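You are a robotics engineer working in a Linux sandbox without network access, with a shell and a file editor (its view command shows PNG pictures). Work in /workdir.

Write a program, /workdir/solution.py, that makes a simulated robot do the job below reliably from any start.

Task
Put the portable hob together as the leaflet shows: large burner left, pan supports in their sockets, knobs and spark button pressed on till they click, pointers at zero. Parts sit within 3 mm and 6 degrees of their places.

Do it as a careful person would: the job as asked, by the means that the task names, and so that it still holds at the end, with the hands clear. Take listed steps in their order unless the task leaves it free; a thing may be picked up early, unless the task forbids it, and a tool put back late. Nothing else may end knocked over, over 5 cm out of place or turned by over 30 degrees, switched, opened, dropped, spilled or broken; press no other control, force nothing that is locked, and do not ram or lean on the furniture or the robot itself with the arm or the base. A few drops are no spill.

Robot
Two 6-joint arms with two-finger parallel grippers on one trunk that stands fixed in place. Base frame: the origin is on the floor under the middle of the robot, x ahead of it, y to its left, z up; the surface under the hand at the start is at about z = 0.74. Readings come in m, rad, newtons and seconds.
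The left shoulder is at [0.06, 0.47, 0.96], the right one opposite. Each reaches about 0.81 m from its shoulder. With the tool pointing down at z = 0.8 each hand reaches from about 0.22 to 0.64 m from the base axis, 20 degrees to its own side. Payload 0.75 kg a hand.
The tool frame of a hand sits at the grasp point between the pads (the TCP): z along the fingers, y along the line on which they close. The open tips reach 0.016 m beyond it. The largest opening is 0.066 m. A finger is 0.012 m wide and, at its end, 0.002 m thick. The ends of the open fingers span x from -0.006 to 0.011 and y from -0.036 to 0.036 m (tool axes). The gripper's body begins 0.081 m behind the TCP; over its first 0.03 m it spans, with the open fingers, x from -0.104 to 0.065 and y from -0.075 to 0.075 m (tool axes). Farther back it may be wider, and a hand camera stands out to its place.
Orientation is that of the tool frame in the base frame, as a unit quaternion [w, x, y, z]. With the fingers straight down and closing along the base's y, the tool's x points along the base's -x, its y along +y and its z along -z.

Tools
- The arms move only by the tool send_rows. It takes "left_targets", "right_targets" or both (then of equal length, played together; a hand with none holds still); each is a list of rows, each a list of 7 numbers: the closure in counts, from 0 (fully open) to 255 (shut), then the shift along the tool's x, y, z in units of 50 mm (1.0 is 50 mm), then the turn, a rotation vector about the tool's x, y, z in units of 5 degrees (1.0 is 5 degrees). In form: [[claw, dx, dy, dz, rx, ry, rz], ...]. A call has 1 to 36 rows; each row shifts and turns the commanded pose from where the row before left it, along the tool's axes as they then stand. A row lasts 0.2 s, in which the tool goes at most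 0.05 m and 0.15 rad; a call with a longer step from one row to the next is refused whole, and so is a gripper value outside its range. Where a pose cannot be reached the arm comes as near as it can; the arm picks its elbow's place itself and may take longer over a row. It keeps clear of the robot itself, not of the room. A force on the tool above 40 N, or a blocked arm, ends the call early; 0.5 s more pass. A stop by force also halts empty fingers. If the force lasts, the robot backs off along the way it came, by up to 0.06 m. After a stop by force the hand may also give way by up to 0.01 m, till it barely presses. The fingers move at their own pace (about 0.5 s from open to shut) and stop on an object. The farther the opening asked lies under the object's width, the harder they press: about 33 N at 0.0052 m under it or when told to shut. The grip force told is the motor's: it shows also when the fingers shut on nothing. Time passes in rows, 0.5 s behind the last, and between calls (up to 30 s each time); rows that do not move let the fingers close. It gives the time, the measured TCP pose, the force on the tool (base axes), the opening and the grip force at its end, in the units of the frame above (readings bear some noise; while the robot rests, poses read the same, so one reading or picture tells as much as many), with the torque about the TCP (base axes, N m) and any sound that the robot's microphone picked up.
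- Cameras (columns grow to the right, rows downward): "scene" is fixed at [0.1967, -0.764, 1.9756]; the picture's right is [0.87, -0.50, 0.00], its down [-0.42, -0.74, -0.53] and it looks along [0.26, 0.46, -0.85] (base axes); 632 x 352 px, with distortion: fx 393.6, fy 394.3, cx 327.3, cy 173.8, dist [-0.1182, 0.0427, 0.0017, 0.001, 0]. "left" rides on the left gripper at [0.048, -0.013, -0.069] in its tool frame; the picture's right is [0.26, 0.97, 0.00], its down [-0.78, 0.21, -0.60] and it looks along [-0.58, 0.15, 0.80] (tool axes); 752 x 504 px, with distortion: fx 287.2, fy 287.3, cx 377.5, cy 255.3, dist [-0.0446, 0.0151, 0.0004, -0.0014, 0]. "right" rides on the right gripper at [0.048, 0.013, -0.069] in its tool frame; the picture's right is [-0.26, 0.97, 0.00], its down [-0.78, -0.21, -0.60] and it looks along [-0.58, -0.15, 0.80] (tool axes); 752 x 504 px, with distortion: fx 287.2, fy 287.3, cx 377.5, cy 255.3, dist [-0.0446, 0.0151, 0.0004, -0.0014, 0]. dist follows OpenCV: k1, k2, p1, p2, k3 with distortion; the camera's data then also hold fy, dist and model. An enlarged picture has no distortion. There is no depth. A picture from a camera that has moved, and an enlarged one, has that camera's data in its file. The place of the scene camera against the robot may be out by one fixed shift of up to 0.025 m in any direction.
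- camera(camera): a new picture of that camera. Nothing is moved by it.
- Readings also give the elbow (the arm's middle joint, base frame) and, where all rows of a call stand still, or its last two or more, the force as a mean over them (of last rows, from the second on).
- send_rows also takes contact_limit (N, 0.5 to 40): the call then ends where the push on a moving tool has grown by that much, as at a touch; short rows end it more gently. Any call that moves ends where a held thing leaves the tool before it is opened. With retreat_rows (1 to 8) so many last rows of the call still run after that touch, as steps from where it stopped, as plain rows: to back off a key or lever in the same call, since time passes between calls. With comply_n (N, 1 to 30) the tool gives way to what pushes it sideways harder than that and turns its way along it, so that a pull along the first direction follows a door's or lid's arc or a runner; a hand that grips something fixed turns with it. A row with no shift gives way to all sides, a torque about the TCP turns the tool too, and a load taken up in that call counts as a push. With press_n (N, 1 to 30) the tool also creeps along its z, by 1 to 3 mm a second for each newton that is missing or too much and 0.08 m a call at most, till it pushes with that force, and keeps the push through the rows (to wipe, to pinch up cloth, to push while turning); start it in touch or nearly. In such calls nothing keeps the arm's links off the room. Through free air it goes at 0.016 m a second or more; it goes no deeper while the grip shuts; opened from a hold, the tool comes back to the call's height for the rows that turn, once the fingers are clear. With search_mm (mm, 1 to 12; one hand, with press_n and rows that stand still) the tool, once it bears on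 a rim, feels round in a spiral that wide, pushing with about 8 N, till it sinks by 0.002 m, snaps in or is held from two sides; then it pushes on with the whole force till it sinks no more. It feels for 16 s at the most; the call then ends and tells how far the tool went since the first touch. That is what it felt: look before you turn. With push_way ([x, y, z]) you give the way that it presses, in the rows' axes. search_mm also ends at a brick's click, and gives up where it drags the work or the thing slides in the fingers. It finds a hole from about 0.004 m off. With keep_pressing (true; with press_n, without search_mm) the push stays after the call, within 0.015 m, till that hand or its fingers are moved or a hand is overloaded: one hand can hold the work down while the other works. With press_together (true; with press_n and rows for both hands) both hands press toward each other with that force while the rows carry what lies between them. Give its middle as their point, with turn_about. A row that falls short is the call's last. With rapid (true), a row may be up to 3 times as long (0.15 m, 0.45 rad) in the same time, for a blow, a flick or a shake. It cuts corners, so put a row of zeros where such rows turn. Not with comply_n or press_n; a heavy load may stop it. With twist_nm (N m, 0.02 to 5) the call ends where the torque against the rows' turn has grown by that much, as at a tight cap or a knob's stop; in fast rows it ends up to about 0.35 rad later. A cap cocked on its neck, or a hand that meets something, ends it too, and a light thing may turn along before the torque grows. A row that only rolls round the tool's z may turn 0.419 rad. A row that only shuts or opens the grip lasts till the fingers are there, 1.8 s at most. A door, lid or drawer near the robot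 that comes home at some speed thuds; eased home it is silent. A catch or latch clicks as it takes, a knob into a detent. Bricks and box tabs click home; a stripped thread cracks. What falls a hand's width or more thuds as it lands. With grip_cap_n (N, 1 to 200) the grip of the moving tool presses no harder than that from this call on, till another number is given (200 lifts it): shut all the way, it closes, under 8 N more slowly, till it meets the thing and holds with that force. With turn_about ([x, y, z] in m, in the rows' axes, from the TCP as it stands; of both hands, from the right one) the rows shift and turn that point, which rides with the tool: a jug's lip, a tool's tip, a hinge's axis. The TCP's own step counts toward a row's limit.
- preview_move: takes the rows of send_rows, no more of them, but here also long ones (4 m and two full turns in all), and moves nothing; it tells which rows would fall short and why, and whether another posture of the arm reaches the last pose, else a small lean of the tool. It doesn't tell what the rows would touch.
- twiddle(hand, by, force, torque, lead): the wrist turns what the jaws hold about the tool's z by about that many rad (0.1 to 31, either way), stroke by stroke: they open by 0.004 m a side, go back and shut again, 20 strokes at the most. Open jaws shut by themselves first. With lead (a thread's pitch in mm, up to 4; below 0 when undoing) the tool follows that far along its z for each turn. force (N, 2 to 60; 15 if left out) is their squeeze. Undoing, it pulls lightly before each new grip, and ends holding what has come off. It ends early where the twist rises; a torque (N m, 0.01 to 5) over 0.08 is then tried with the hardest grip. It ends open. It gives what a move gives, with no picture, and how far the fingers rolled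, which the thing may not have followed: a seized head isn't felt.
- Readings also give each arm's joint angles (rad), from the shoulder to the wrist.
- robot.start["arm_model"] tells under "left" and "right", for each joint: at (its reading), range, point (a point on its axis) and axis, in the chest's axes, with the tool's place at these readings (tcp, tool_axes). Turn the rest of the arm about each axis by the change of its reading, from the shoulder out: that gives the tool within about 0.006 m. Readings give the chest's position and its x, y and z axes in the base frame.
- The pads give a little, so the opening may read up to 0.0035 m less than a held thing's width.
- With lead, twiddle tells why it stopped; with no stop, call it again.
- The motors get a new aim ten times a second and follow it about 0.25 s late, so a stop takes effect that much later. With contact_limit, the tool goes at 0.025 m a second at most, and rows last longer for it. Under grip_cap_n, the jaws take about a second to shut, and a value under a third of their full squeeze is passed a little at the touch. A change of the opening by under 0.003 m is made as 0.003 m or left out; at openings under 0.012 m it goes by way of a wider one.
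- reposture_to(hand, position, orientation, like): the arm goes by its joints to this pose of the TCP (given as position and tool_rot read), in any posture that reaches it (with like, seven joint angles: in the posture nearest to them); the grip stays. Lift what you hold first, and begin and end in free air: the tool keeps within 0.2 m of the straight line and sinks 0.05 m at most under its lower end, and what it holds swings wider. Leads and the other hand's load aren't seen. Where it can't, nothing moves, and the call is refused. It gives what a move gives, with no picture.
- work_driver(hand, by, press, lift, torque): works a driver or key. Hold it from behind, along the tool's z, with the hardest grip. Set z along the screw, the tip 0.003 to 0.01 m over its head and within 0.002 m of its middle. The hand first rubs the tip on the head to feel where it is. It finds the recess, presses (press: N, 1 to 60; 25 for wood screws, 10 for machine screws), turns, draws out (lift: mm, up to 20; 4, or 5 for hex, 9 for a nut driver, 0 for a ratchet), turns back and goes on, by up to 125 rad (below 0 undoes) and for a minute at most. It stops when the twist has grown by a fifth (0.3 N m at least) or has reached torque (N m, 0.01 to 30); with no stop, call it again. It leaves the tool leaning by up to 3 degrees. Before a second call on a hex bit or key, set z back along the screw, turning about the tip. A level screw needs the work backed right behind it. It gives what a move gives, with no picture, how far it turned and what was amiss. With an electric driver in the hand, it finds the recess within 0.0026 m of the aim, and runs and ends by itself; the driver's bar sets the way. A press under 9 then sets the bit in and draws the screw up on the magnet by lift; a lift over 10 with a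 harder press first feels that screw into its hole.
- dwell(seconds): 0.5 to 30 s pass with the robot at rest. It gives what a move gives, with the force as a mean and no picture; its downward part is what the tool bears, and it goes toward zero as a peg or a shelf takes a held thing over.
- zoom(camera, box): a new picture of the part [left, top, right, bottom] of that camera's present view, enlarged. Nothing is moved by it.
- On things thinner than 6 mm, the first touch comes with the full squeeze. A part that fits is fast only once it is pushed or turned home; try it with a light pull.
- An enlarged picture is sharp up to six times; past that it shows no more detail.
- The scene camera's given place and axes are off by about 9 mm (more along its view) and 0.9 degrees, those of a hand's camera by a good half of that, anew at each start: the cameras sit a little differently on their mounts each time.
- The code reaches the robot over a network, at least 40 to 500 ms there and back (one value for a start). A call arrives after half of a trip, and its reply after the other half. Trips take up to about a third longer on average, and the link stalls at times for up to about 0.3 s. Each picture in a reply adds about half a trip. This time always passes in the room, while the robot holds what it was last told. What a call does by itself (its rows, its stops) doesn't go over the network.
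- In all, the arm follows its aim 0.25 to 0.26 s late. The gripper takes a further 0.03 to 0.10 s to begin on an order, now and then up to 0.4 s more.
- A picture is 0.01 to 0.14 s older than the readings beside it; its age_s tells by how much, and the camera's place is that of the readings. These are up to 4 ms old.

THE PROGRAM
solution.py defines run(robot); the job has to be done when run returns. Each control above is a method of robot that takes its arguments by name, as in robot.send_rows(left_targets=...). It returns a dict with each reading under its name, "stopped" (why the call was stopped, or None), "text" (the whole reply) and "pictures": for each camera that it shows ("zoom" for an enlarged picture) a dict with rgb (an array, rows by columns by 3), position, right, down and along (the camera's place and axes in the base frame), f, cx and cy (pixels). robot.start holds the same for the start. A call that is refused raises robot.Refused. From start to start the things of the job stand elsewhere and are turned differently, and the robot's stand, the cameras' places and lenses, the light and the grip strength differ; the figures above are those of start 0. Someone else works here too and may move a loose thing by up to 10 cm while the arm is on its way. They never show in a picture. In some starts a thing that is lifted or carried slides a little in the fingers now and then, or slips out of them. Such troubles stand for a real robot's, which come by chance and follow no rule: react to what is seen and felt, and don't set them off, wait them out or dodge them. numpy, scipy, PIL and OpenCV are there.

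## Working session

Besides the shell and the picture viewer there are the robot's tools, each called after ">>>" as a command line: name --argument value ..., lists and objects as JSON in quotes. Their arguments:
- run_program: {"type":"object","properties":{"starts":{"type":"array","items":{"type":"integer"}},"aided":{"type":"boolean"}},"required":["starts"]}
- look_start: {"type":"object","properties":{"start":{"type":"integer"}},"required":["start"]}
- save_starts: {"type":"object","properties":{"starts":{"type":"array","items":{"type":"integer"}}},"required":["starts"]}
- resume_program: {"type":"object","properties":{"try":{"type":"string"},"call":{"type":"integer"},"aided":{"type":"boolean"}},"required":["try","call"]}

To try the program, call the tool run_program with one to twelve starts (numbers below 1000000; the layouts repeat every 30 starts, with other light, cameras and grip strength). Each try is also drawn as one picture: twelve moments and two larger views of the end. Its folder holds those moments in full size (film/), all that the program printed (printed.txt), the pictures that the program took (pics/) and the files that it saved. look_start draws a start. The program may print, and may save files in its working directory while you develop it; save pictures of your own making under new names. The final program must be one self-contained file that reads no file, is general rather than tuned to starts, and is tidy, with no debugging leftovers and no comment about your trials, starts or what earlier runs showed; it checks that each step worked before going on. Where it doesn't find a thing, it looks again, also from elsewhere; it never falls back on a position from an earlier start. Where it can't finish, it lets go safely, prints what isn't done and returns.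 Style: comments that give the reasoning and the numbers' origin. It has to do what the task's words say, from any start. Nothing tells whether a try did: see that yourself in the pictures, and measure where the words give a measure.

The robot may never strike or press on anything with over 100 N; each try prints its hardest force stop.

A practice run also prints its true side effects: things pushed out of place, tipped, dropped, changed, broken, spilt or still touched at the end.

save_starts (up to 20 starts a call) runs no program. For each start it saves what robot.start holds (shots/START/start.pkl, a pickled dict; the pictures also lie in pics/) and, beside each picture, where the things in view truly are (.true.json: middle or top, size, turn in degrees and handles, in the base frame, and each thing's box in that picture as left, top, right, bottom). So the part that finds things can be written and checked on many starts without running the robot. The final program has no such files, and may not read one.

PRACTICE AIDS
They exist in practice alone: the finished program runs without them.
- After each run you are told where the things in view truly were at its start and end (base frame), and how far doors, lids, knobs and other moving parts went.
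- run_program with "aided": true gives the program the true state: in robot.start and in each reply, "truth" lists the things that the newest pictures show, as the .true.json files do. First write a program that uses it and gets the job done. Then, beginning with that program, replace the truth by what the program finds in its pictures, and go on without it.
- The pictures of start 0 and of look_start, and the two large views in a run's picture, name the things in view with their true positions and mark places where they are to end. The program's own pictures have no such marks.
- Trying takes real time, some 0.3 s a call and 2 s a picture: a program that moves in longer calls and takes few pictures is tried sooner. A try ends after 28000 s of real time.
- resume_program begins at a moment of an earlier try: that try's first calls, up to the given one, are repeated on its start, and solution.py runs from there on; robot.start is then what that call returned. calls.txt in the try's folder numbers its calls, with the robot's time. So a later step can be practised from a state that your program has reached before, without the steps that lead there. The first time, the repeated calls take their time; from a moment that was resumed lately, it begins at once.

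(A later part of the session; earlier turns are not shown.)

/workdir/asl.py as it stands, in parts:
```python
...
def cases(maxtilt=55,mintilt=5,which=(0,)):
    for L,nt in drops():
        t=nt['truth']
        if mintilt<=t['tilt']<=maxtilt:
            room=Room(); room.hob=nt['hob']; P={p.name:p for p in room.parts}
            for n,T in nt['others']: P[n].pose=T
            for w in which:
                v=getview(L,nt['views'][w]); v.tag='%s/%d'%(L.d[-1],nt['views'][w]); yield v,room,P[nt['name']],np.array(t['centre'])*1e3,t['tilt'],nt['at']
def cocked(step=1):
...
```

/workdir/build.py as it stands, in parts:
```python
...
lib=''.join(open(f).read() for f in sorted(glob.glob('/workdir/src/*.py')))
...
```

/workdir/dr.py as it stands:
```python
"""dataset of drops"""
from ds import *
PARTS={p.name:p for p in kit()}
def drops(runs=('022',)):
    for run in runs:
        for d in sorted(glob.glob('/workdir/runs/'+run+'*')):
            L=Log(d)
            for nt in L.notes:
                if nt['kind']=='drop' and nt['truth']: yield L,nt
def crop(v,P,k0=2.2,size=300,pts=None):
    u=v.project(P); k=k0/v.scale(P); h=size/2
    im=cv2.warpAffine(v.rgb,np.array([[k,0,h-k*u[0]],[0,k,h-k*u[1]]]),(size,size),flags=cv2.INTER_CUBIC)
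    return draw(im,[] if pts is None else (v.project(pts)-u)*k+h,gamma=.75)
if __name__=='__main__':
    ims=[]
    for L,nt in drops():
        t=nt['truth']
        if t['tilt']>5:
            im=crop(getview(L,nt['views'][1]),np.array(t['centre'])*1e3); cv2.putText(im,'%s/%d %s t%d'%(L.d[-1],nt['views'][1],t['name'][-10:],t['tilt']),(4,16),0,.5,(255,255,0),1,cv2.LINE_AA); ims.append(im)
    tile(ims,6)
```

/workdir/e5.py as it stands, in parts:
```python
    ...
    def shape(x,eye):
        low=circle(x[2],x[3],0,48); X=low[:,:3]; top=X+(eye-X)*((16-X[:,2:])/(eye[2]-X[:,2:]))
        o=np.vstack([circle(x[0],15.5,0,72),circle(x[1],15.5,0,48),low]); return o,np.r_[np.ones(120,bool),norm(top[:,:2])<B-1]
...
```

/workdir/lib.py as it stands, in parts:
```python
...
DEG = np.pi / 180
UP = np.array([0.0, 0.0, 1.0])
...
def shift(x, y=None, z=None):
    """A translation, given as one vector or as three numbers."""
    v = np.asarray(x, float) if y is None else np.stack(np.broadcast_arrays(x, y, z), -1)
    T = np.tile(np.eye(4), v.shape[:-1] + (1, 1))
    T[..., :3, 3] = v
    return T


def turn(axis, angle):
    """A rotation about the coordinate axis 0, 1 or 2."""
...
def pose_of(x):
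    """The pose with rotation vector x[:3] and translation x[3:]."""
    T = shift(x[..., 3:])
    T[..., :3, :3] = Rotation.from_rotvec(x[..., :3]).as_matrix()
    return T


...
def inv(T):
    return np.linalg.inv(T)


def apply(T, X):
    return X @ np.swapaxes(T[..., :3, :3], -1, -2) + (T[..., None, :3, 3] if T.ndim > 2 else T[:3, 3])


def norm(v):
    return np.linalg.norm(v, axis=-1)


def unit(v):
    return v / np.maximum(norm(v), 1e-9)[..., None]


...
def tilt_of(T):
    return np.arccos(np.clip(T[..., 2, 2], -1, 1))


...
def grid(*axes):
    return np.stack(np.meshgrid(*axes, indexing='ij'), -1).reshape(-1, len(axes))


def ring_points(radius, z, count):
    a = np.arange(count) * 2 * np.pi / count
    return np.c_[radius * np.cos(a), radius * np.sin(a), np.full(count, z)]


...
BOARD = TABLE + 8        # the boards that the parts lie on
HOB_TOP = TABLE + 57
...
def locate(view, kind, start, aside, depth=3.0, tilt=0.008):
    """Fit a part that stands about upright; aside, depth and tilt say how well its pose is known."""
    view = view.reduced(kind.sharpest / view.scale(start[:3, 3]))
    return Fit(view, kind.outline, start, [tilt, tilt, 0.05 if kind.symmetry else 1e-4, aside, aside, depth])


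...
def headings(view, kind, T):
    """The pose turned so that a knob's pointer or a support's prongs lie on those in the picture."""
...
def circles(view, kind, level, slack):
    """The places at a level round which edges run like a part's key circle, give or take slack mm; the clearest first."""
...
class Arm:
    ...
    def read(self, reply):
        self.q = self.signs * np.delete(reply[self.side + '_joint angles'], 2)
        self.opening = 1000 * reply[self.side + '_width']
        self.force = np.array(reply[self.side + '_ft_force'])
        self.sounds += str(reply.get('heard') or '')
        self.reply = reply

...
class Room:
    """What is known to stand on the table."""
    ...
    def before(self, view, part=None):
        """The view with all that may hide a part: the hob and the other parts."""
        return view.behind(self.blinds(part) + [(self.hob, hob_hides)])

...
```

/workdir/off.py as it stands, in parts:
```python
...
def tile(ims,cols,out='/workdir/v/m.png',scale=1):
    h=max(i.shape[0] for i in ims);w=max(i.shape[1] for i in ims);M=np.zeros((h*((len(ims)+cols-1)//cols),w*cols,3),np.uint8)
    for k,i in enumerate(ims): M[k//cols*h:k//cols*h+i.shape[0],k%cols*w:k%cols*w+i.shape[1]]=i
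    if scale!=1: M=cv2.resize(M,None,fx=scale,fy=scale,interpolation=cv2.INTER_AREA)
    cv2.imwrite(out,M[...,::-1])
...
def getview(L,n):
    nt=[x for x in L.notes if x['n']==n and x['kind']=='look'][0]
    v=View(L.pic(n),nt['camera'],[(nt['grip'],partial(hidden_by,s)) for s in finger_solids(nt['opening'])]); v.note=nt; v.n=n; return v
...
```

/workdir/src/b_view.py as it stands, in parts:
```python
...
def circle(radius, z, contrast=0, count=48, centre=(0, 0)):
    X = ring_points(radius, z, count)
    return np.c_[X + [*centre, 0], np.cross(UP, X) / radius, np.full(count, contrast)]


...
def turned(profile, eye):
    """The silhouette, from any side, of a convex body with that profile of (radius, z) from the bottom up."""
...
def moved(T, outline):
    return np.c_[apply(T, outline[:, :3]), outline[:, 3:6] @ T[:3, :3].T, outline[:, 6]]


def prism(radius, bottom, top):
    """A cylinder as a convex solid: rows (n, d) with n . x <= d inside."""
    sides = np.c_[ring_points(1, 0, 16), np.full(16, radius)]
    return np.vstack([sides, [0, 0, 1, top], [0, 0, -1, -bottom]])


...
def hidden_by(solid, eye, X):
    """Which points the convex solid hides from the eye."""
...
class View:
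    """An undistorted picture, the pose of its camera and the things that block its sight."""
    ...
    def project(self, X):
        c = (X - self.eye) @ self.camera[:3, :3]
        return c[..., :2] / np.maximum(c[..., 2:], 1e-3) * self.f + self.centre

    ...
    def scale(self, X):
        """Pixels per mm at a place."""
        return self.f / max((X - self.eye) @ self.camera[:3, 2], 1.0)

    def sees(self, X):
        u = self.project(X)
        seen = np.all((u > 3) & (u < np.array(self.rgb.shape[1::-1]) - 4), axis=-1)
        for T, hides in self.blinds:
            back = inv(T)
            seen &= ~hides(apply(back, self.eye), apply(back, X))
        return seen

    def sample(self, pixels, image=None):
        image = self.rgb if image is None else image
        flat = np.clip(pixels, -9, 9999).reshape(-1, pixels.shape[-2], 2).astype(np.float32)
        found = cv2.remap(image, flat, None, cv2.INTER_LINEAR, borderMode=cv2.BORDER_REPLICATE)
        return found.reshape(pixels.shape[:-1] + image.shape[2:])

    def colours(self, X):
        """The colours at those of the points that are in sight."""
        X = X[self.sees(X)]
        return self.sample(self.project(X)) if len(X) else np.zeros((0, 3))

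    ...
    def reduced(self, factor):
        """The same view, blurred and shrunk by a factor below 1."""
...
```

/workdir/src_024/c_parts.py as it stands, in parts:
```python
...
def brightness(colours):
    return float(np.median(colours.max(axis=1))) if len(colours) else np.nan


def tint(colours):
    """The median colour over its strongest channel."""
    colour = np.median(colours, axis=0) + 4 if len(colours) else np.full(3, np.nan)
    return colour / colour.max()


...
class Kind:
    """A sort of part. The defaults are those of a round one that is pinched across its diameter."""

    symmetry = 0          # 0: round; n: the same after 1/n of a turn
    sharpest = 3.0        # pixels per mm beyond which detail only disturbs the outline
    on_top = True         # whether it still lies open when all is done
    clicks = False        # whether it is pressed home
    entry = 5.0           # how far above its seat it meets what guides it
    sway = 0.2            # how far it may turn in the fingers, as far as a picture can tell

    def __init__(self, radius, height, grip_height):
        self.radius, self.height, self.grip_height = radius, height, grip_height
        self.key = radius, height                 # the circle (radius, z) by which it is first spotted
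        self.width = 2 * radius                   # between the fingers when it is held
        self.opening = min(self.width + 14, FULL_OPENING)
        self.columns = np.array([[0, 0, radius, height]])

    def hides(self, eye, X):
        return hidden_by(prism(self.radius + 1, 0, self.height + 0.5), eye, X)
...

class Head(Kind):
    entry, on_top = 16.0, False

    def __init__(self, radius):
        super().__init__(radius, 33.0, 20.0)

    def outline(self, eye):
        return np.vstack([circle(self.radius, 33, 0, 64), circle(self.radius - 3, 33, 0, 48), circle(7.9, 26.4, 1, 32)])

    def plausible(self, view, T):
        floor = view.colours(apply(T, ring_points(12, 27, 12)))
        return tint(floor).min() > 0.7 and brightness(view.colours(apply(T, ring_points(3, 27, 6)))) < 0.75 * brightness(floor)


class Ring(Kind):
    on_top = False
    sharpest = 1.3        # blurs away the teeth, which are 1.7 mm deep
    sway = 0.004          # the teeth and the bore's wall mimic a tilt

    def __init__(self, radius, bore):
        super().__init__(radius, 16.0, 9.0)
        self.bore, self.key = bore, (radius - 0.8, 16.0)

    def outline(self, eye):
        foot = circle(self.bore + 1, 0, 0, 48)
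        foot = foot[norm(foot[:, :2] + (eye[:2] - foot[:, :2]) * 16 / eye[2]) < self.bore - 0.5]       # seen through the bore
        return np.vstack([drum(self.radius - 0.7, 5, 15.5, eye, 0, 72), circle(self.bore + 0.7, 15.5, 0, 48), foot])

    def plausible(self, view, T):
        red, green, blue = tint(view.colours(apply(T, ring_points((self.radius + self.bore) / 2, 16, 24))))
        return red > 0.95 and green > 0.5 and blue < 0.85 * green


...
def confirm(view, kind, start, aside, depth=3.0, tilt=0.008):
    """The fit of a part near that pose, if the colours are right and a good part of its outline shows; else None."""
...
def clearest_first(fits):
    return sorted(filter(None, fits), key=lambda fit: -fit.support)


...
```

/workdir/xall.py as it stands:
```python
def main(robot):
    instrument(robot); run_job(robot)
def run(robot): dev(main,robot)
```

View /workdir/v/m.png

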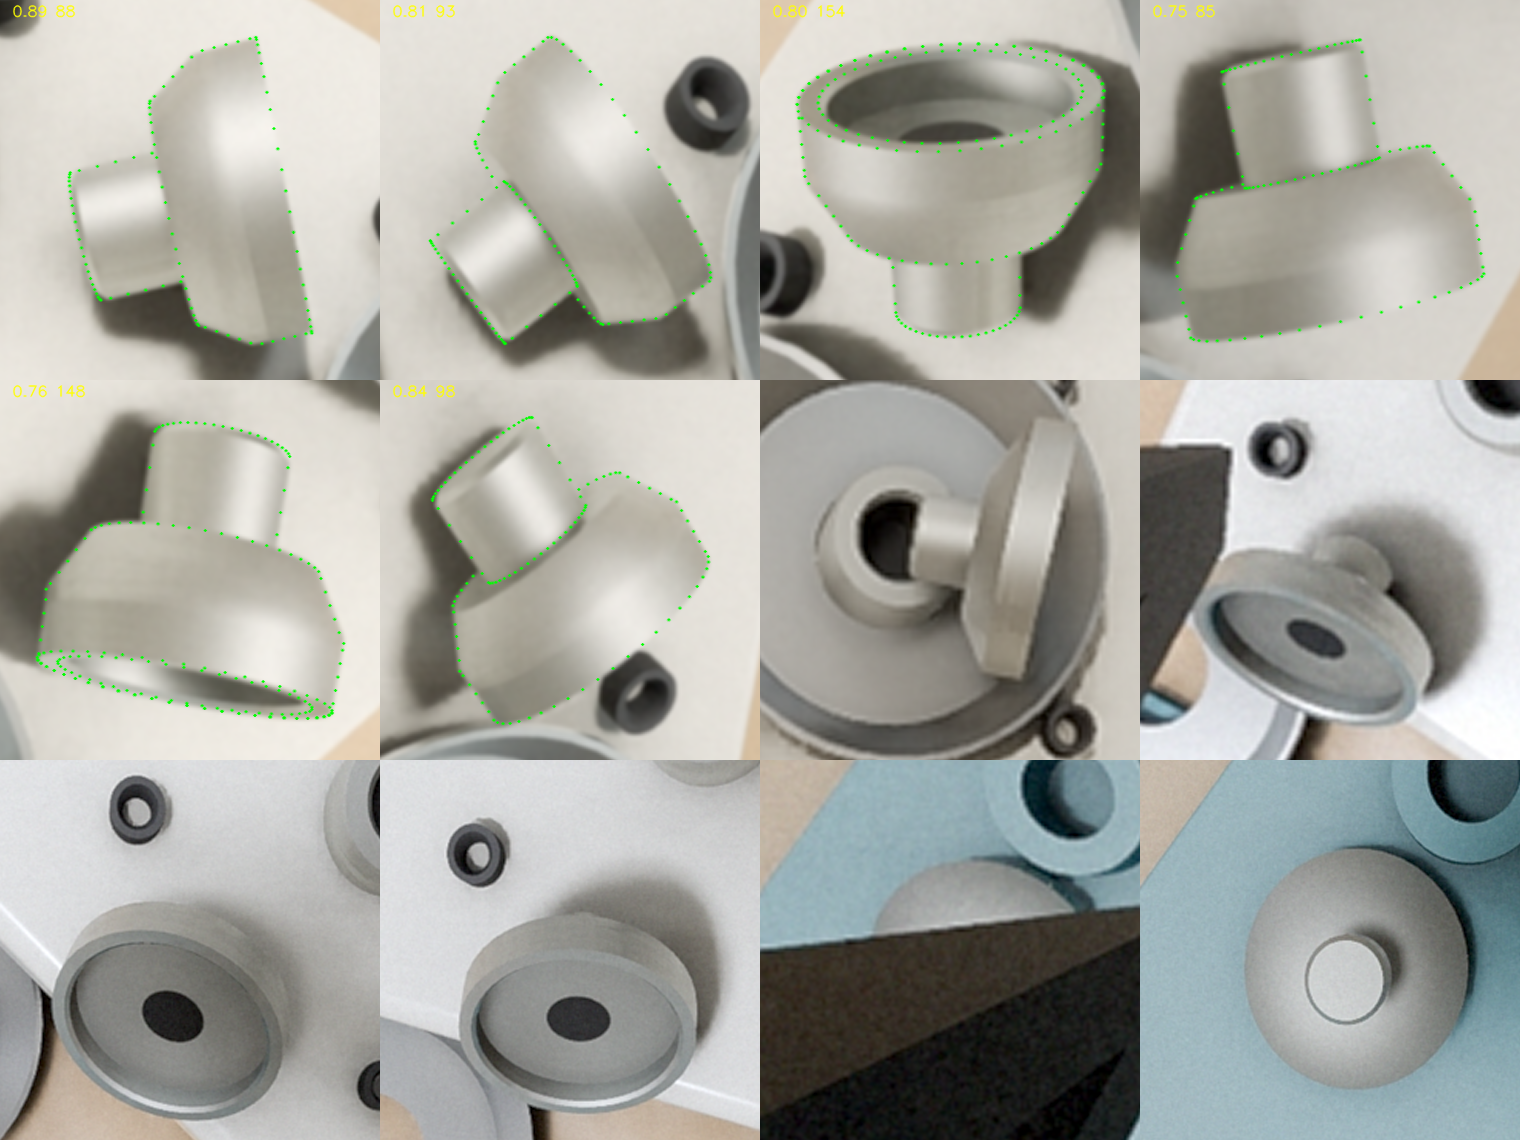

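```bash
cd /workdir && cat > side.py <<'EOF'
from asl import *
def sideviews():
    L=Log('024_start51'); nt=[x for x in L.notes if x['kind']=='survey'][-1]; P=nt['pose']
    room=Room(); room.hob=nt['hob']; PP={p.name:p for p in room.parts}
    for n,T in nt['others']: PP[n].pose=T
    c=apply(P,16.5*UP)
    for x in L.notes:
        if x['kind']=='look' and 148<x['n']<271:
            v=getview(L,x['n']); v.tag='51/%d'%x['n']
            if v.sees(c+ring_points(25,0,8)).all() and unit(v.eye-c)[2]>.68: yield v,room,PP['small burner head'],c,61,P
    for r,ns,name,c,t in (('023_start7',[223],'large burner head',[536,-32,825.],73),('022_start4',[184,186,188],'large burner head',[572,55,815.],49),('022_start5',[174,176,178],'large burner head',[595,93,761.],42)):
        L=Log(r); nt=[x for x in L.notes if x['kind']=='drop' and x['views'][0]==ns[0]][0]
        room=Room(); room.hob=nt['hob']; PP={p.name:p for p in room.parts}
        for n,T in nt['others']: PP[n].pose=T
        for n in ns:
            v=getview(L,n); v.tag=r[4:]+'/%d'%n; yield v,room,PP[name],np.array(c),t,None
if __name__=='__main__':
    for v,room,part,c,t,P in sideviews():
        k=part.kind; out=[]
        for level in (BOARD+12,HOB_TOP+25):
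            pl=circles(room.before(v,part),k,level,max(.12*k.radius,1.5))+33*UP
            d=norm(np.cross(pl-v.eye,unit(c-v.eye)))*norm(c-v.eye)/norm(pl-v.eye)
            out.append((len(pl),[(int(i),int(d[i])) for i in np.flatnonzero(d<25)][:2]))
        print(v.tag,'scale %.1f'%v.scale(c),'el %.2f'%unit(v.eye-c)[2],None if P is None else 'face %.2f'%(unit(v.eye-c)@P[:3,2]),out)
EOF
python side.py | cut -c1-200
```

```text
51/149 scale 1.0 el 0.87 face 0.40 [(138, [(14, 3), (118, 24)]), (89, [(5, 1)])]
51/151 scale 3.8 el 0.82 face 0.06 [(22, [(1, 10), (4, 23)]), (12, [(2, 9), (3, 20)])]
51/153 scale 3.8 el 0.82 face -0.08 [(20, [(8, 7), (10, 18)]), (12, [(1, 6), (4, 21)])]
51/155 scale 3.2 el 0.75 face 0.38 [(19, [(1, 5), (2, 16)]), (8, [(2, 18), (7, 24)])]
51/158 scale 1.0 el 0.82 face 0.62 [(147, [(5, 5)]), (94, [(7, 1)])]
51/160 scale 1.0 el 0.97 face 0.42 [(116, [(10, 4)]), (76, [(6, 11)])]
51/184 scale 0.8 el 0.69 face -0.11 [(85, [(8, 16), (9, 10)]), (46, [(6, 9)])]
51/186 scale 1.1 el 0.95 face 0.64 [(124, [(6, 5)]), (81, [(4, 7)])]
51/207 scale 0.9 el 0.79 face 0.16 [(121, [(6, 17), (20, 21)]), (83, [(11, 3), (23, 24)])]
51/221 scale 1.2 el 0.85 face -0.04 [(87, [(17, 23), (34, 19)]), (51, [(6, 6)])]
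51/227 scale 1.0 el 0.86 face 0.44 [(90, [(9, 6), (54, 22)]), (59, [(3, 2)])]
51/229 scale 3.4 el 0.72 face 0.35 [(20, [(1, 17), (3, 2)]), (13, [(3, 17)])]
51/235 scale 3.5 el 0.76 face -0.05 [(18, [(1, 17), (2, 9)]), (10, [(2, 11), (3, 18)])]
51/237 scale 3.5 el 0.76 face 0.18 [(18, [(1, 16), (2, 19)]), (12, [(2, 20), (4, 19)])]
51/239 scale 3.6 el 0.76 face -0.18 [(16, [(0, 7), (1, 24)]), (9, [(1, 16), (2, 2)])]
51/241 scale 1.0 el 0.98 face 0.33 [(108, [(12, 2), (14, 17)]), (72, [(5, 9)])]
51/258 scale 1.1 el 0.84 face -0.03 [(131, [(42, 22), (44, 8)]), (85, [(8, 7)])]
51/264 scale 0.9 el 0.96 face 0.64 [(136, [(3, 5)]), (101, [(2, 8)])]
51/266 scale 3.7 el 0.75 face 0.93 [(18, [(0, 4), (1, 9)]), (10, [(2, 8)])]
51/268 scale 3.1 el 0.96 face 0.69 [(23, [(1, 9)]), (11, [(1, 9)])]
51/270 scale 3.2 el 0.77 face 0.79 [(16, [(1, 7), (2, 12)]), (6, [(2, 2)])]
start7/223 scale 1.0 el 0.90 None [(90, [(2, 23), (35, 15)]), (68, [(1, 22)])]
start4/184 scale 1.2 el 0.91 None [(68, [(0, 16), (54, 13)]), (42, [(0, 3)])]
start4/186 scale 2.6 el 0.99 None [(27, [(0, 14)]), (20, [(3, 9)])]
start4/188 scale 2.5 el 0.98 None [(30, [(0, 14)]), (21, [(1, 12)])]
start5/174 scale 1.0 el 0.94 None [(61, [(43, 8)]), (43, [(31, 21)])]
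start5/176 scale 2.6 el 0.99 None [(20, [(2, 2)]), (14, [])]
start5/178 scale 2.5 el 0.99 None [(22, [(1, 5)]), (14, [(10, 21)])]
```

```bash
cd /workdir && python - <<'EOF'
p='src/c_parts.py'; s=open(p).read()
s=s.replace('''    sway = 0.2            # how far it may turn in the fingers, as far as a picture can tell
''','''    sway = 0.2            # how far it may turn in the fingers, as far as a picture can tell
    flattest = 0.5        # its outline holds for lines of sight whose cosine with its axis is above this
''')
old=s[s.index('class Head(Kind):'):s.index('class Ring(Kind):')]
new='''class Head(Kind):
    """A stem, a cone and a hollow face. If it falls, it is apt to lie on its side."""

    entry, on_top, flattest = 16.0, False, -0.5

    def __init__(self, radius):
        super().__init__(radius, 33.0, 20.0)

    def shows_face(self, eye):
        return unit(eye - self.height * UP)[2] > 0.55

    def outline(self, eye):
        rim = np.vstack([circle(self.radius, 33, 0, 64), circle(self.radius - 3, 33, 0, 48)])
        if self.shows_face(eye):
            return np.vstack([rim, circle(7.9, 26.4, 1, 32)])
        body, stem = turned([(17, 15.2), (self.radius, 24), (self.radius, 33)], eye), turned([(9.8, 0.5), (9.8, 15)], eye)
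        return np.vstack([body[~hidden_by(prism(9.8, 0, 15), eye, body[:, :3])],
                          stem[~hidden_by(prism(self.radius - 3, 15.2, 33), eye, stem[:, :3])], rim[::2] if eye[2] > 60 else rim[:0]])

    def plausible(self, view, T):
        """Grey, with a dark hole in its face."""
        floor, hole = (view.colours(apply(T, ring_points(r, 27, 12))) for r in (12, 3))
        holed = brightness(hole) < 0.75 * brightness(floor)
        return tint(floor).min() > 0.7 and holed == self.shows_face(apply(inv(T), view.eye))


'''
s=s.replace(old,new)
open(p,'w').write(s)
EOF
python build.py xall.py; cat > ev11.py <<'EOF'
from side import *
import sys,lib
from multiprocessing import Pool
cv2.setNumThreads(1)
def sa(view, kind, near, within, N=6, K=5, STEP=.09, TRY=3, TOP=1.6):
    radius, height = kind.key
    places = circles(view, kind, near[2], max(0.12 * radius, 1.5))
    leans = grid(np.arange(-6, 7), np.arange(-6, 7), [0], [0], [0], [0]) * 15 * DEG
    leans, fits = pose_of(leans[norm(leans) < TOP]), []
    coarse = view.reduced(min(kind.sharpest, max(25 / radius, 0.6)) / view.scale(near))
    piv=height if not isinstance(kind,Head) else PIV
    for middle in places[norm(places - near) < within][:N] + height * UP:
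        ray, steps = unit(middle - view.eye), np.arange(-K,K+1)*STEP * min(radius, 40)
        shifts = shift((grid(steps, steps, [0])[:, None] + np.arange(-30, 31, 15)[:, None] * ray).reshape(-1, 3))
        starts, scores = [], []
        for T in shift(middle) @ leans[leans[:, :3, 2] @ -ray > kind.flattest] @ shift(-piv * UP):
            outline = moved(T, kind.outline(apply(inv(T), view.eye)))
            match = coarse.match(outline[::1 + len(outline) // 80], shifts, 1)
            starts.append(shifts[np.argmax(match)] @ T)
            scores.append(match.max())
        starts = np.array(starts)[np.argsort(scores)[::-1]]
        for _ in range(TRY):
            fits.append(confirm(view, kind, starts[0], 1.5, 8, 0.1))
            if fits[-1]: fits[-1].m=coarse.match(fits[-1].outline(),np.eye(4)[None],1)[0]
            starts = starts[tilt_of(inv(starts[0]) @ starts) > 20 * DEG]
    return clearest_first(fits)
PIV=27
D=list(sideviews())+[(*x[:5],None) for x in cocked(6)]
def one(i):
    v,room,part,c,t,P=D[i]; k=part.kind; wide=v.scale(c)<1.6; t0=time.time()
    near=np.r_[c[:2]+([25,-20] if wide else [4,-4]),(HOB_TOP+25 if c[2]>795 else BOARD+12) if wide else c[2]-20]
    fs=sa(room.before(v,part),k,near,160 if wide else 30,**KW); out=[]
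    for f in fs[:4]:
        m=apply(f.pose,k.height/2*UP); d=norm(np.cross(m-v.eye,unit(c-v.eye))); da=abs(tilt_of(f.pose)/DEG-t) if P is None else tilt_of(inv(P)@f.pose)/DEG
        out.append('%s%.2f/%.2f'%('OK' if d<9 and da<18 else 'pl' if d<20 else '--',f.support,f.m))
    return '%-12s %s t%d %.1fs %s'%(v.tag,'W' if wide else 'z',t,time.time()-t0,' '.join(out))
KW=eval('dict(%s)'%(sys.argv[1] if len(sys.argv)>1 else ''))
if __name__=='__main__':
    R=Pool(2).map(one,range(len(D))); print('\n'.join(R[:60]))
    print('first ok',sum(' OK' in r[:r.index('s ',14)+4] for r in R),'any ok',sum('OK' in r for r in R),'of',len(R))
EOF
time OMP_NUM_THREADS=1 python ev11.py | cut -c1-160
```

```text
51/149       W t61 9.7s --0.59/0.35
51/151       z t61 8.2s 
51/153       z t61 12.2s OK0.88/0.34 OK0.86/0.33 OK0.58/0.40
51/155       z t61 6.7s 
51/158       W t61 9.1s 
51/160       W t61 9.3s --0.67/0.32 --0.57/0.26 --0.55/0.27
51/184       W t61 11.8s OK0.62/0.32
51/186       W t61 10.5s OK0.83/0.62 --0.72/0.31 OK0.72/0.59 --0.59/0.22
51/207       W t61 8.4s OK0.62/0.41
51/221       W t61 9.8s --0.62/0.32 OK0.57/0.18 OK0.56/0.26
51/227       W t61 9.0s --0.65/0.39
51/229       z t61 4.3s 
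51/235       z t61 5.4s OK0.76/0.37 OK0.66/0.37
51/237       z t61 8.3s OK0.81/0.47
51/239       z t61 6.5s OK0.84/0.39 OK0.78/0.36
51/241       W t61 9.0s --0.60/0.35 --0.59/0.36 --0.58/0.35 --0.56/0.36
51/258       W t61 9.8s --0.63/0.35 OK0.63/0.28 OK0.55/0.24
51/264       W t61 8.4s pl0.65/0.41 --0.62/0.33 --0.62/0.20 --0.62/0.27
51/266       z t61 2.5s OK0.89/0.54 pl0.62/0.54
51/268       z t61 2.1s OK0.72/0.56
51/270       z t61 2.4s OK0.96/0.51 OK0.96/0.51
start7/223   W t73 8.8s 
start4/184   W t49 7.9s 
start4/186   z t49 2.0s pl0.98/0.53
start4/188   z t49 3.7s pl0.96/0.43
start5/174   W t42 7.7s 
start5/176   z t42 2.1s OK0.63/0.47 pl0.58/0.45
start5/178   z t42 2.1s OK0.99/0.45 pl0.72/0.47 pl0.69/0.48
34/149       W t35 9.7s --0.70/0.55 --0.60/0.36
34/177       W t35 7.8s 
34/206       W t35 8.6s OK0.69/0.54 pl0.62/0.50 --0.60/0.46 --0.60/0.35
34/218       W t35 8.6s --0.67/0.58 --0.58/0.51
34/299       W t35 11.9s OK0.89/0.52 OK0.88/0.53
34/381       W t35 10.7s 
34/434       W t35 11.8s --0.64/0.35 --0.59/0.35 --0.57/0.35 --0.57/0.35
34/448       W t35 9.7s OK0.90/0.63 pl0.79/0.59 pl0.76/0.59
34/475       W t35 7.3s OK0.84/0.61 OK0.83/0.61 OK0.69/0.53
34/503       W t35 9.0s OK0.80/0.58 --0.65/0.35 pl0.64/0.49 --0.59/0.48
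34/515       W t35 10.0s --0.67/0.58 --0.64/0.53
34/596       W t35 10.8s pl0.70/0.52 OK0.68/0.49
35/166       W t35 11.0s pl0.77/0.67 pl0.76/0.67 OK0.67/0.64 --0.61/0.40
35/176       z t35 4.2s OK0.92/0.58 pl0.58/0.57
35/187       z t35 5.9s OK0.95/0.54
35/198       z t35 3.4s OK0.94/0.56
35/209       W t35 11.2s 
35/220       W t35 10.3s OK0.67/0.45 OK0.64/0.50 pl0.60/0.31
35/231       z t35 3.9s OK0.95/0.57 OK0.95/0.57
35/243       W t35 12.2s OK0.90/0.58 OK0.78/0.59
35/255       W t35 11.7s OK0.88/0.57 OK0.84/0.57 OK0.77/0.54 pl0.74/0.46
42/125       W t29 10.6s pl0.81/0.62 --0.69/0.47 --0.69/0.51 --0.66/0.49
42/187       W t29 12.0s --0.74/0.59 --0.68/0.62 --0.63/0.62 --0.58/0.37
42/201       W t29 11.2s --0.60/0.47
42/240       W t29 7.4s --0.56/0.53 --0.56/0.47
first ok 24 any ok 28 of 53
real	3m48.986s
user	7m1.940s
sys	0m6.549s
```

```bash
cd /workdir && python - <<'EOF'
p='src/c_parts.py'; s=open(p).read()
s=s.replace('''        holed = brightness(hole) < 0.75 * brightness(floor)
        return tint(floor).min() > 0.7 and holed == self.shows_face(apply(inv(T), view.eye))
''','''        holed = brightness(hole) < 0.75 * brightness(floor)
        return tint(floor).min() > 0.7 and (holed or not self.shows_face(apply(inv(T), view.eye)))
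''')
open(p,'w').write(s)
EOF
python build.py xall.py; cat > ev12.py <<'EOF'
from side import *
import sys,lib
from multiprocessing import Pool
cv2.setNumThreads(1)
def toward(self, place, cell, half):
    """A square picture from the same eye, aimed straight at a place, where a pixel is cell mm wide."""
    ray = unit(place - self.eye)
    right = unit(np.cross(self.camera[:3, 1], ray))
    camera = shift(self.eye)
    camera[:3, :3] = np.c_[right, np.cross(ray, right), ray]
    steps = cell * np.arange(-half, half + 1)
    plane = (place + grid(steps, steps) @ camera[:3, [1, 0]].T).reshape(len(steps), len(steps), 3)
    smooth = self.reduced(2 / cell / self.scale(place))
    picture = {'rgb': smooth.sample(smooth.project(plane)), 'f': norm(place - self.eye) / cell, 'cx': half + 0.5, 'cy': half + 0.5}
    return View(picture, camera), self.sees(plane.reshape(-1,3)).reshape(plane.shape[:2])
def sa(view, kind, near, within, TRY=6, STEP=12, PX=22, DEP=(-30,0,30), BL=1):
    cell = max(min(kind.radius, 40) / PX, 1/kind.sharpest)
    reach, rim = int(within / cell), int(1.3 * np.hypot(kind.radius, kind.height / 2) / cell)
    patch, seen = toward(view, near, cell, reach + rim)
    ray = patch.camera[:3, 2]
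    slope = patch.slope(BL) * seen[..., None] @ [1, 1j]
    turned = slope * np.exp(-1j * np.pi / 12 * np.arange(12))[:, None, None]
    votes = np.float32(np.abs(turned.real) - np.abs(turned.imag))
    windows = np.lib.stride_tricks.sliding_window_view(votes, (2 * reach + 1,) * 2, axis=(1, 2))
    leans = grid(np.arange(-8, 9), np.arange(-8, 9), [0], [0], [0], [0]) * STEP * DEG
    leans = pose_of(leans[norm(leans) < 1.6])
    if kind.symmetry: leans=(leans[tilt_of(leans)<.8][:,None]@turn(2,np.arange(0,2*np.pi/kind.symmetry,10*DEG))).reshape(-1,4,4) if 0 else leans
    starts, scores = [], []
    for T in shift(near) @ leans[leans[:, :3, 2] @ -ray > kind.flattest] @ shift(-kind.height / 2 * UP):
        outline = moved(T, kind.outline(apply(inv(T), view.eye)))
        outline = outline[::1 + len(outline) // 80]
        for depth in DEP:
            pixels, normals = patch.normals(moved(shift(depth * ray), outline))
            columns, rows = np.clip(np.round(pixels).astype(int) - reach, 0, 2 * rim).T
            ways = np.round(np.angle(normals @ [1, 1j]) * 12 / np.pi).astype(int) % 12
            score = windows[ways, rows, columns].mean(axis=0)
            down, right = np.array(np.unravel_index(np.argmax(score), score.shape)) - reach
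            starts.append(shift((norm(near - view.eye) + depth) / patch.f * patch.camera[:3, :2] @ [right, down] + depth * ray) @ T)
            scores.append(score.max())
    starts, fits = np.array(starts)[np.argsort(scores)[::-1]], []
    for i in range(TRY):
        if not len(starts): break
        fits.append(confirm(view, kind, starts[0], 1.5, 8, 0.1))
        if fits[-1]: fits[-1].m=i
        apart = inv(starts[0]) @ starts
        starts = starts[(tilt_of(apart) > 20 * DEG) | (norm(np.cross(starts[:, :3, 3]-starts[0,:3,3], ray)) > 15)]
    return clearest_first(fits)
def data():
    D=list(sideviews())+[(*x[:5],None) for x in cocked(4)]+[(*x[:5],None) for x in cases(which=(1,2))]
    return [d for d in D if d[0].scale(d[3])>1.5]
def one(i):
    v,room,part,c,t,P=D[i]; k=part.kind; t0=time.time(); rng=np.random.default_rng(i)
    near=c+np.r_[rng.uniform(-35,35,2),rng.uniform(-20,20)]
    fs=sa(room.before(v,part),k,near,55,**KW); out=[]
    for f in fs[:4]:
        m=apply(f.pose,k.height/2*UP); d=norm(np.cross(m-v.eye,unit(c-v.eye))); da=abs(tilt_of(f.pose)/DEG-t) if P is None else tilt_of(inv(P)@f.pose)/DEG
        out.append('%s%.2f/%d/t%d'%('OK' if d<11 and da<14 else 'pl' if d<20 else '--',f.support,f.m,tilt_of(f.pose)/DEG))
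    return '%-12s %-10s t%d %.1fs| %s'%(v.tag,part.name[-10:],t,time.time()-t0,' '.join(out))
if __name__=='__main__':
    KW=eval('dict(%s)'%(sys.argv[1] if len(sys.argv)>1 else '')); D=data()
    R=Pool(2).map(one,range(len(D))); print('\n'.join(R[:70]))
    print('first ok',sum('| OK' in r for r in R),'any ok',sum('OK' in r for r in R),'of',len(R))
EOF
time OMP_NUM_THREADS=1 python ev12.py | cut -c1-160
```

```text
51/151       urner head t61 3.6s| 
51/153       urner head t61 6.2s| OK0.87/1/t61
51/155       urner head t61 5.4s| OK0.79/0/t61
51/229       urner head t61 5.3s| OK0.81/0/t61
51/235       urner head t61 4.0s| 
51/237       urner head t61 4.0s| OK0.81/2/t61
51/239       urner head t61 4.6s| OK0.83/0/t61
51/266       urner head t61 6.8s| OK0.89/4/t60 OK0.88/0/t61 OK0.65/5/t51 pl0.61/3/t42
51/268       urner head t61 2.9s| 
51/270       urner head t61 5.9s| OK0.97/0/t60 OK0.94/5/t60
start4/186   urner head t49 4.2s| OK0.98/0/t48 OK0.98/1/t48 OK0.98/5/t48
start4/188   urner head t49 3.6s| OK0.95/2/t49
start5/176   urner head t42 3.6s| OK0.97/1/t41
start5/178   urner head t42 3.9s| OK0.62/0/t44
35/180       urner head t35 4.1s| OK0.97/0/t34 OK0.97/4/t34
35/187       urner head t35 4.0s| OK0.59/2/t33
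35/194       urner head t35 2.8s| 
35/216       urner head t35 4.9s| OK0.97/5/t34 OK0.96/0/t34
35/231       urner head t35 3.6s| 
35/239       urner head t35 3.6s| 
35/246       urner head t35 4.5s| 
0/62         drip liner t38 2.8s| OK0.85/0/t38 OK0.57/2/t37
0/64         drip liner t38 2.8s| OK0.88/0/t38 OK0.86/3/t38
1/287        flame ring t22 1.9s| OK0.73/2/t24 OK0.71/0/t23
1/289        flame ring t22 1.7s| OK0.67/1/t23 OK0.63/2/t20
3/62         drip liner t33 2.4s| OK0.86/0/t33 OK0.62/2/t32
3/64         drip liner t33 2.2s| OK0.55/0/t32
3/121        urner head t31 3.7s| 
3/123        urner head t31 3.6s| OK0.97/1/t30 OK0.97/5/t30 OK0.96/0/t30
3/442        burner cap t15 1.5s| OK0.92/1/t14 OK0.92/5/t14 OK0.82/3/t27 OK0.78/0/t28
3/444        burner cap t15 1.4s| OK1.00/1/t14 OK1.00/3/t14 OK1.00/4/t10 OK1.00/5/t14
3/550        burner cap t16 1.8s| OK0.93/2/t15 OK0.67/4/t21 pl0.61/1/t32 pl0.60/3/t33
3/552        burner cap t16 2.4s| OK1.00/0/t6 OK1.00/1/t18 OK1.00/3/t13 OK1.00/4/t23
3/568        an support t10 6.7s| 
3/570        an support t10 5.8s| OK0.75/5/t9
4/99         drip liner t39 2.7s| OK0.79/4/t39 OK0.61/0/t37 OK0.59/2/t37
4/101        drip liner t39 2.7s| OK0.88/4/t39 OK0.87/0/t39
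4/186        urner head t49 3.4s| OK0.99/2/t48 OK0.98/0/t49
4/188        urner head t49 2.7s| --0.67/5/t44 OK0.60/2/t47
4/224        flame ring t11 1.2s| OK0.81/4/t11 pl0.69/5/t26 OK0.63/2/t19
4/226        flame ring t11 1.4s| OK0.86/1/t13 OK0.79/5/t11 OK0.75/4/t4
4/242        burner cap t25 0.7s| 
4/244        burner cap t25 1.2s| OK0.89/1/t35 OK0.89/0/t28 OK0.87/2/t35
5/176        urner head t42 2.6s| OK0.96/1/t41 OK0.62/2/t40
5/178        urner head t42 3.3s| OK0.62/0/t43
5/268        an support t21 3.7s| 
5/270        an support t21 4.7s| 
6/144        urner head t21 3.6s| OK0.93/0/t21 OK0.93/4/t21
6/146        urner head t21 3.2s| OK0.98/0/t21 OK0.97/3/t20 OK0.96/2/t20
6/221        flame ring t28 1.4s| OK0.70/1/t40 pl0.60/0/t11 pl0.58/2/t12
6/223        flame ring t28 1.2s| OK0.80/1/t26 pl0.65/4/t12 pl0.60/2/t12 pl0.59/3/t6
6/258        burner cap t27 1.6s| OK0.91/3/t32 OK0.88/2/t31 OK0.88/5/t31 OK0.86/1/t36
6/260        burner cap t27 2.1s| OK0.93/0/t32 OK0.91/1/t33 OK0.91/2/t31 OK0.85/3/t31
first ok 40 any ok 41 of 53
real	1m45.870s
user	2m57.735s
sys	0m4.044s
```

```bash
cd /workdir && cat > t.py <<'EOF'
import ev12
from ev12 import *
D=data(); ims=[]
def conf(view,kind,start,aside,depth,tilt):
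    fit=locate(view,kind,headings(view,kind,start),aside,depth,tilt); m=apply(start,kind.height/2*UP)
    whole=len(kind.outline(apply(inv(fit.pose),view.eye)))
    print('   d %.0f dep %.0f tilt %.0f plaus %d -> sup %.2f n %d/%d tilt %.0f plaus %d'%(norm(np.cross(m-view.eye,unit(c-view.eye))),(m-c)@unit(c-view.eye),tilt_of(start)/DEG,kind.plausible(view,start),fit.support,fit.count,whole,tilt_of(fit.pose)/DEG,kind.plausible(view,fit.pose)))
    if not cnt: ims.append(crop(view,c,3,300,moved(start,kind.outline(apply(inv(start),view.eye)))[:,:3])); ims.append(crop(view,c,3,300,fit.outline()[:,:3]))
    cnt.append(1)
ev12.confirm=conf
for i,d in enumerate(D):
    v,room,part,c,t,P=d
    if v.tag in('51/151','51/235','51/268','35/194','35/231','3/121','4/242','4/188','5/178'):
        rng=np.random.default_rng(i); near=c+np.r_[rng.uniform(-35,35,2),rng.uniform(-20,20)]; print(v.tag,t,(near-c).round(),'across %.0f'%norm(np.cross(near-v.eye,unit(c-v.eye)))); cnt=[]
        sa(room.before(v,part),part.kind,near,55,TRY=3)
tile(ims,6)
EOF
python t.py
```

```text
51/151 61 [ 10. -16. -18.] across 14
   d 72 dep 50 tilt 65 plaus 1 -> sup 0.43 n 6/116 tilt 66 plaus 0
   d 65 dep 52 tilt 60 plaus 0 -> sup 0.51 n 45/115 tilt 41 plaus 1
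   d 58 dep -9 tilt 36 plaus 0 -> sup 0.16 n 24/153 tilt 27 plaus 0
51/235 61 [31.  1. 19.] across 36
   d 1 dep 10 tilt 54 plaus 1 -> sup 0.51 n 79/156 tilt 50 plaus 1
   d 66 dep 37 tilt 54 plaus 1 -> sup 0.45 n 24/116 tilt 64 plaus 1
   d 76 dep -0 tilt 48 plaus 1 -> sup 0.42 n 39/116 tilt 40 plaus 1
51/268 61 [-12.  34.  -7.] across 33
   d 82 dep 41 tilt 17 plaus 0 -> sup 0.00 n 0/144 tilt 21 plaus 0
   d 93 dep 40 tilt 54 plaus 0 -> sup 0.00 n 0/144 tilt 69 plaus 0
   d 89 dep 40 tilt 43 plaus 0 -> sup 0.00 n 0/144 tilt 57 plaus 0
35/194 35 [  5.  -5. -16.] across 9
   d 36 dep 46 tilt 87 plaus 0 -> sup 0.00 n 0/153 tilt 87 plaus 0
   d 66 dep 46 tilt 85 plaus 1 -> sup 0.00 n 0/100 tilt 69 plaus 0
   d 43 dep 46 tilt 91 plaus 0 -> sup 0.00 n 0/154 tilt 91 plaus 0
35/231 35 [-7. 15. -9.] across 15
   d 57 dep 39 tilt 76 plaus 1 -> sup 0.08 n 2/116 tilt 76 plaus 0
   d 41 dep 11 tilt 91 plaus 1 -> sup 0.31 n 25/101 tilt 100 plaus 1
   d 67 dep 41 tilt 87 plaus 1 -> sup 0.00 n 0/102 tilt 71 plaus 0
3/121 31 [ 14. -13. -15.] across 19
   d 48 dep 45 tilt 72 plaus 1 -> sup 0.00 n 0/116 tilt 73 plaus 0
   d 49 dep 47 tilt 70 plaus 1 -> sup 0.00 n 0/116 tilt 69 plaus 0
   d 52 dep 43 tilt 80 plaus 1 -> sup 0.00 n 0/99 tilt 65 plaus 0
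4/188 49 [ -1. -18.   9.] across 18
   d 21 dep -6 tilt 24 plaus 1 -> sup 0.41 n 59/144 tilt 38 plaus 1
   d 19 dep -36 tilt 43 plaus 0 -> sup 0.40 n 57/144 tilt 40 plaus 1
   d 10 dep 24 tilt 54 plaus 1 -> sup 0.60 n 83/144 tilt 47 plaus 1
4/242 25 [ 32.  19. -15.] across 35
   d 20 dep 52 tilt 38 plaus 0 -> sup 0.00 n 0/96 tilt 38 plaus 0
   d 14 dep 52 tilt 17 plaus 0 -> sup 0.00 n 0/96 tilt 17 plaus 0
   d 18 dep 52 tilt 65 plaus 0 -> sup 0.00 n 0/96 tilt 65 plaus 0
5/178 42 [-26. -17.  -4.] across 32
   d 7 dep 4 tilt 36 plaus 1 -> sup 0.62 n 90/144 tilt 44 plaus 1
   d 13 dep 5 tilt 36 plaus 1 -> sup 0.52 n 70/144 tilt 41 plaus 1
   d 8 dep 35 tilt 12 plaus 1 -> sup 0.44 n 57/144 tilt 23 plaus 1
```

View /workdir/v/m.png

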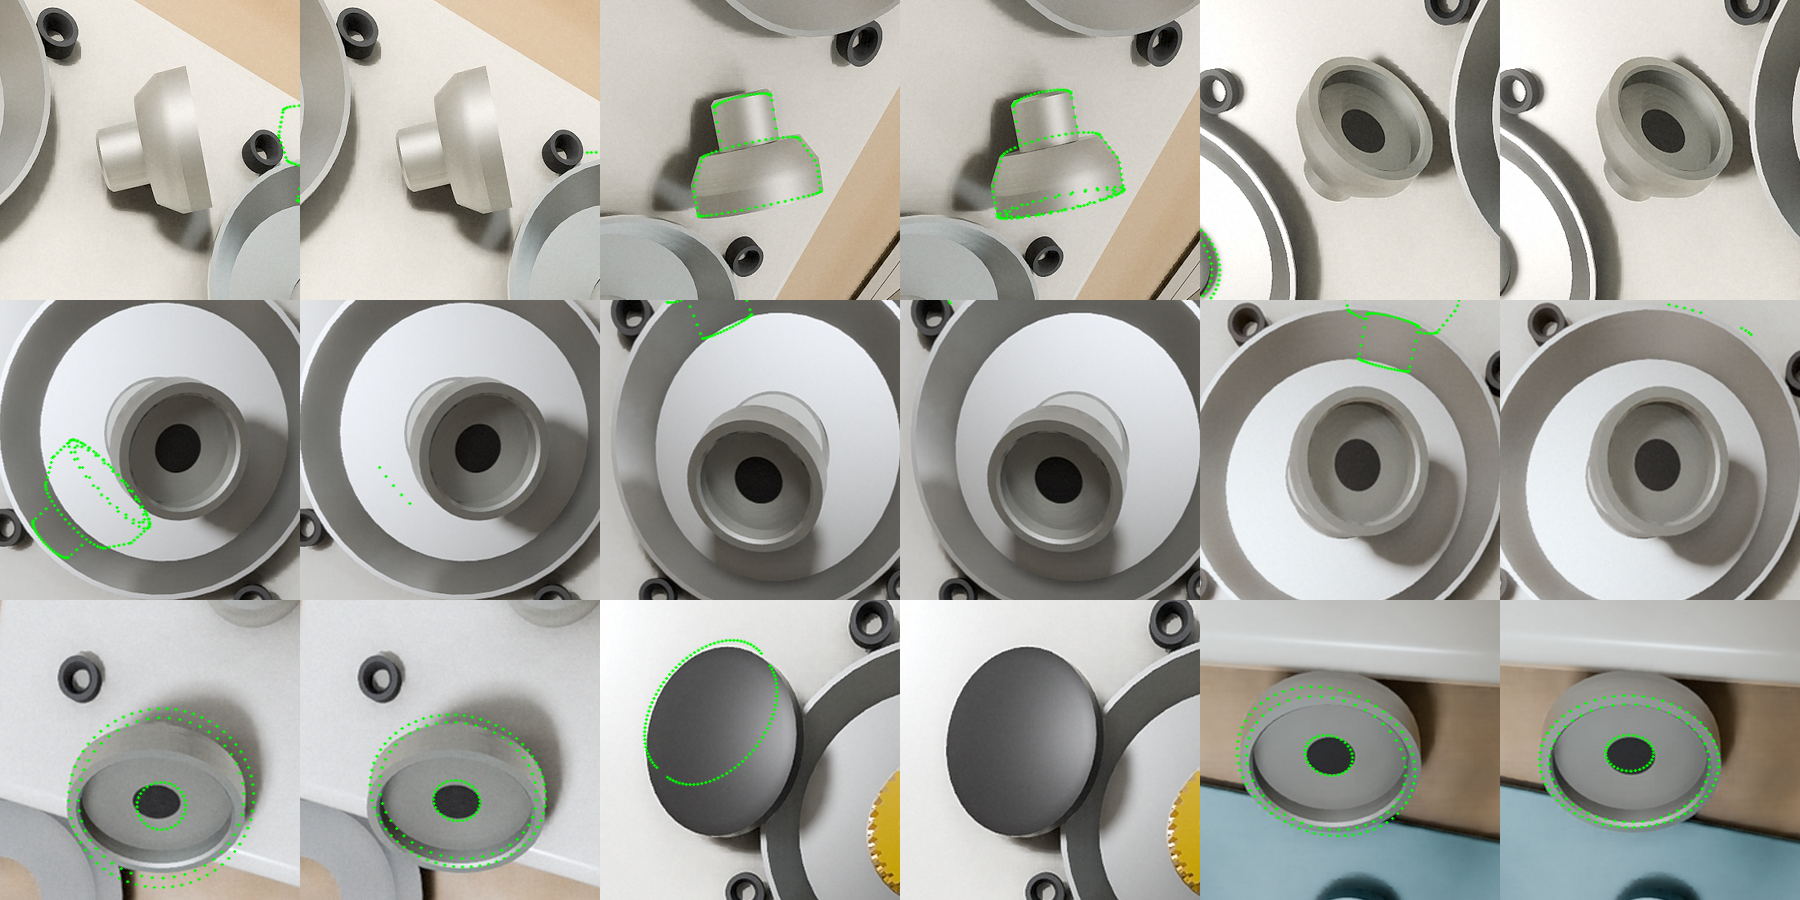

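```bash
cd /workdir && python - <<'EOF'
s=open('ev12.py').read()
s=s.replace("DEP=(-30,0,30), BL=1)","DEP=(-30,-15,0,15,30), BL=1, SOFT=4)")
s=s.replace("    turned = slope *","    m=np.abs(slope); slope=slope/(m+SOFT/15*(1-m))\n    turned = slope *")
s=s.replace("""        outline = outline[::1 + len(outline) // 80]
""","""        outline = outline[np.unique(patch.project(outline[:, :3]) // (0.004*len(outline)+2) @ [1, 1j], return_index=True)[1]]
""")
open('ev12.py','w').write(s)
EOF
time OMP_NUM_THREADS=1 python ev12.py | cut -c1-160
```

```text
51/151       urner head t61 4.7s| 
51/153       urner head t61 7.6s| 
51/155       urner head t61 5.9s| OK0.80/0/t61
51/229       urner head t61 6.2s| OK0.81/0/t61
51/235       urner head t61 5.3s| OK0.68/0/t62
51/237       urner head t61 6.1s| OK0.79/0/t61
51/239       urner head t61 4.1s| OK0.83/0/t61
51/266       urner head t61 7.3s| OK0.90/4/t61 OK0.67/0/t49 pl0.61/1/t39 pl0.60/5/t40
51/268       urner head t61 3.6s| 
51/270       urner head t61 6.4s| OK0.96/0/t61 OK0.95/1/t61
start4/186   urner head t49 4.6s| OK0.99/1/t48 OK0.98/0/t48 OK0.98/2/t48
start4/188   urner head t49 3.8s| 
start5/176   urner head t42 4.7s| OK0.97/0/t41
start5/178   urner head t42 3.9s| OK0.98/0/t41 OK0.70/2/t44 OK0.56/1/t43
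35/180       urner head t35 4.4s| OK0.97/0/t34 OK0.97/3/t34
35/187       urner head t35 3.8s| 
35/194       urner head t35 4.9s| 
35/216       urner head t35 6.0s| OK0.97/4/t34 OK0.96/0/t34
35/231       urner head t35 3.7s| 
35/239       urner head t35 3.5s| 
35/246       urner head t35 4.9s| 
0/62         drip liner t38 3.0s| OK0.84/0/t38 OK0.65/2/t36
0/64         drip liner t38 3.3s| OK0.88/0/t38 OK0.87/5/t38 OK0.70/2/t38
1/287        flame ring t22 1.8s| OK0.74/0/t22 OK0.74/3/t21
1/289        flame ring t22 2.1s| OK0.64/4/t14
3/62         drip liner t33 2.9s| OK0.88/3/t32 OK0.86/0/t33
3/64         drip liner t33 3.0s| OK0.70/0/t34
3/121        urner head t31 3.9s| 
3/123        urner head t31 5.6s| OK0.97/3/t31 OK0.96/0/t30 pl0.56/1/t10
3/442        burner cap t15 2.4s| OK0.93/2/t14 OK0.92/0/t14 OK0.90/5/t15 OK0.82/3/t27
3/444        burner cap t15 2.3s| OK1.00/1/t6 OK1.00/5/t14 OK0.99/3/t13 OK0.72/2/t16
3/550        burner cap t16 3.0s| OK0.97/2/t16 OK0.96/1/t17 OK0.91/3/t16 OK0.89/4/t17
3/552        burner cap t16 3.0s| OK1.00/0/t20 OK1.00/1/t11 OK1.00/2/t11 OK1.00/5/t17
3/568        an support t10 5.5s| OK0.80/0/t9 OK0.62/1/t7
3/570        an support t10 7.2s| OK0.75/1/t9 OK0.75/5/t9
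4/99         drip liner t39 3.6s| OK0.90/3/t39 OK0.89/1/t39 OK0.61/0/t37
4/101        drip liner t39 3.3s| OK0.86/0/t39 OK0.62/5/t37
4/186        urner head t49 4.7s| OK0.99/2/t48 OK0.98/1/t49
4/188        urner head t49 4.0s| OK0.95/3/t48
4/224        flame ring t11 1.8s| OK0.81/3/t11 OK0.63/5/t19
4/226        flame ring t11 2.3s| OK0.88/0/t9 OK0.87/3/t12 OK0.78/4/t5 OK0.75/1/t12
4/242        burner cap t25 0.9s| 
4/244        burner cap t25 2.1s| OK0.89/0/t35 OK0.89/1/t28 OK0.85/4/t36
5/176        urner head t42 4.9s| OK0.63/0/t43
5/178        urner head t42 4.7s| OK0.62/1/t43
5/268        an support t21 5.9s| 
5/270        an support t21 5.7s| 
6/144        urner head t21 4.7s| 
6/146        urner head t21 4.1s| OK0.98/0/t21 OK0.96/5/t21
6/221        flame ring t28 2.5s| OK0.77/2/t25 pl0.60/0/t11 pl0.56/1/t5
6/223        flame ring t28 1.8s| OK0.75/1/t23 pl0.67/3/t2 pl0.62/0/t11 pl0.56/4/t11
6/258        burner cap t27 0.8s| 
6/260        burner cap t27 1.8s| OK0.93/1/t32 OK0.93/4/t31 OK0.91/0/t31 OK0.91/2/t31
first ok 38 any ok 38 of 53
real	2m7.877s
user	3m32.832s
sys	0m4.005s
```

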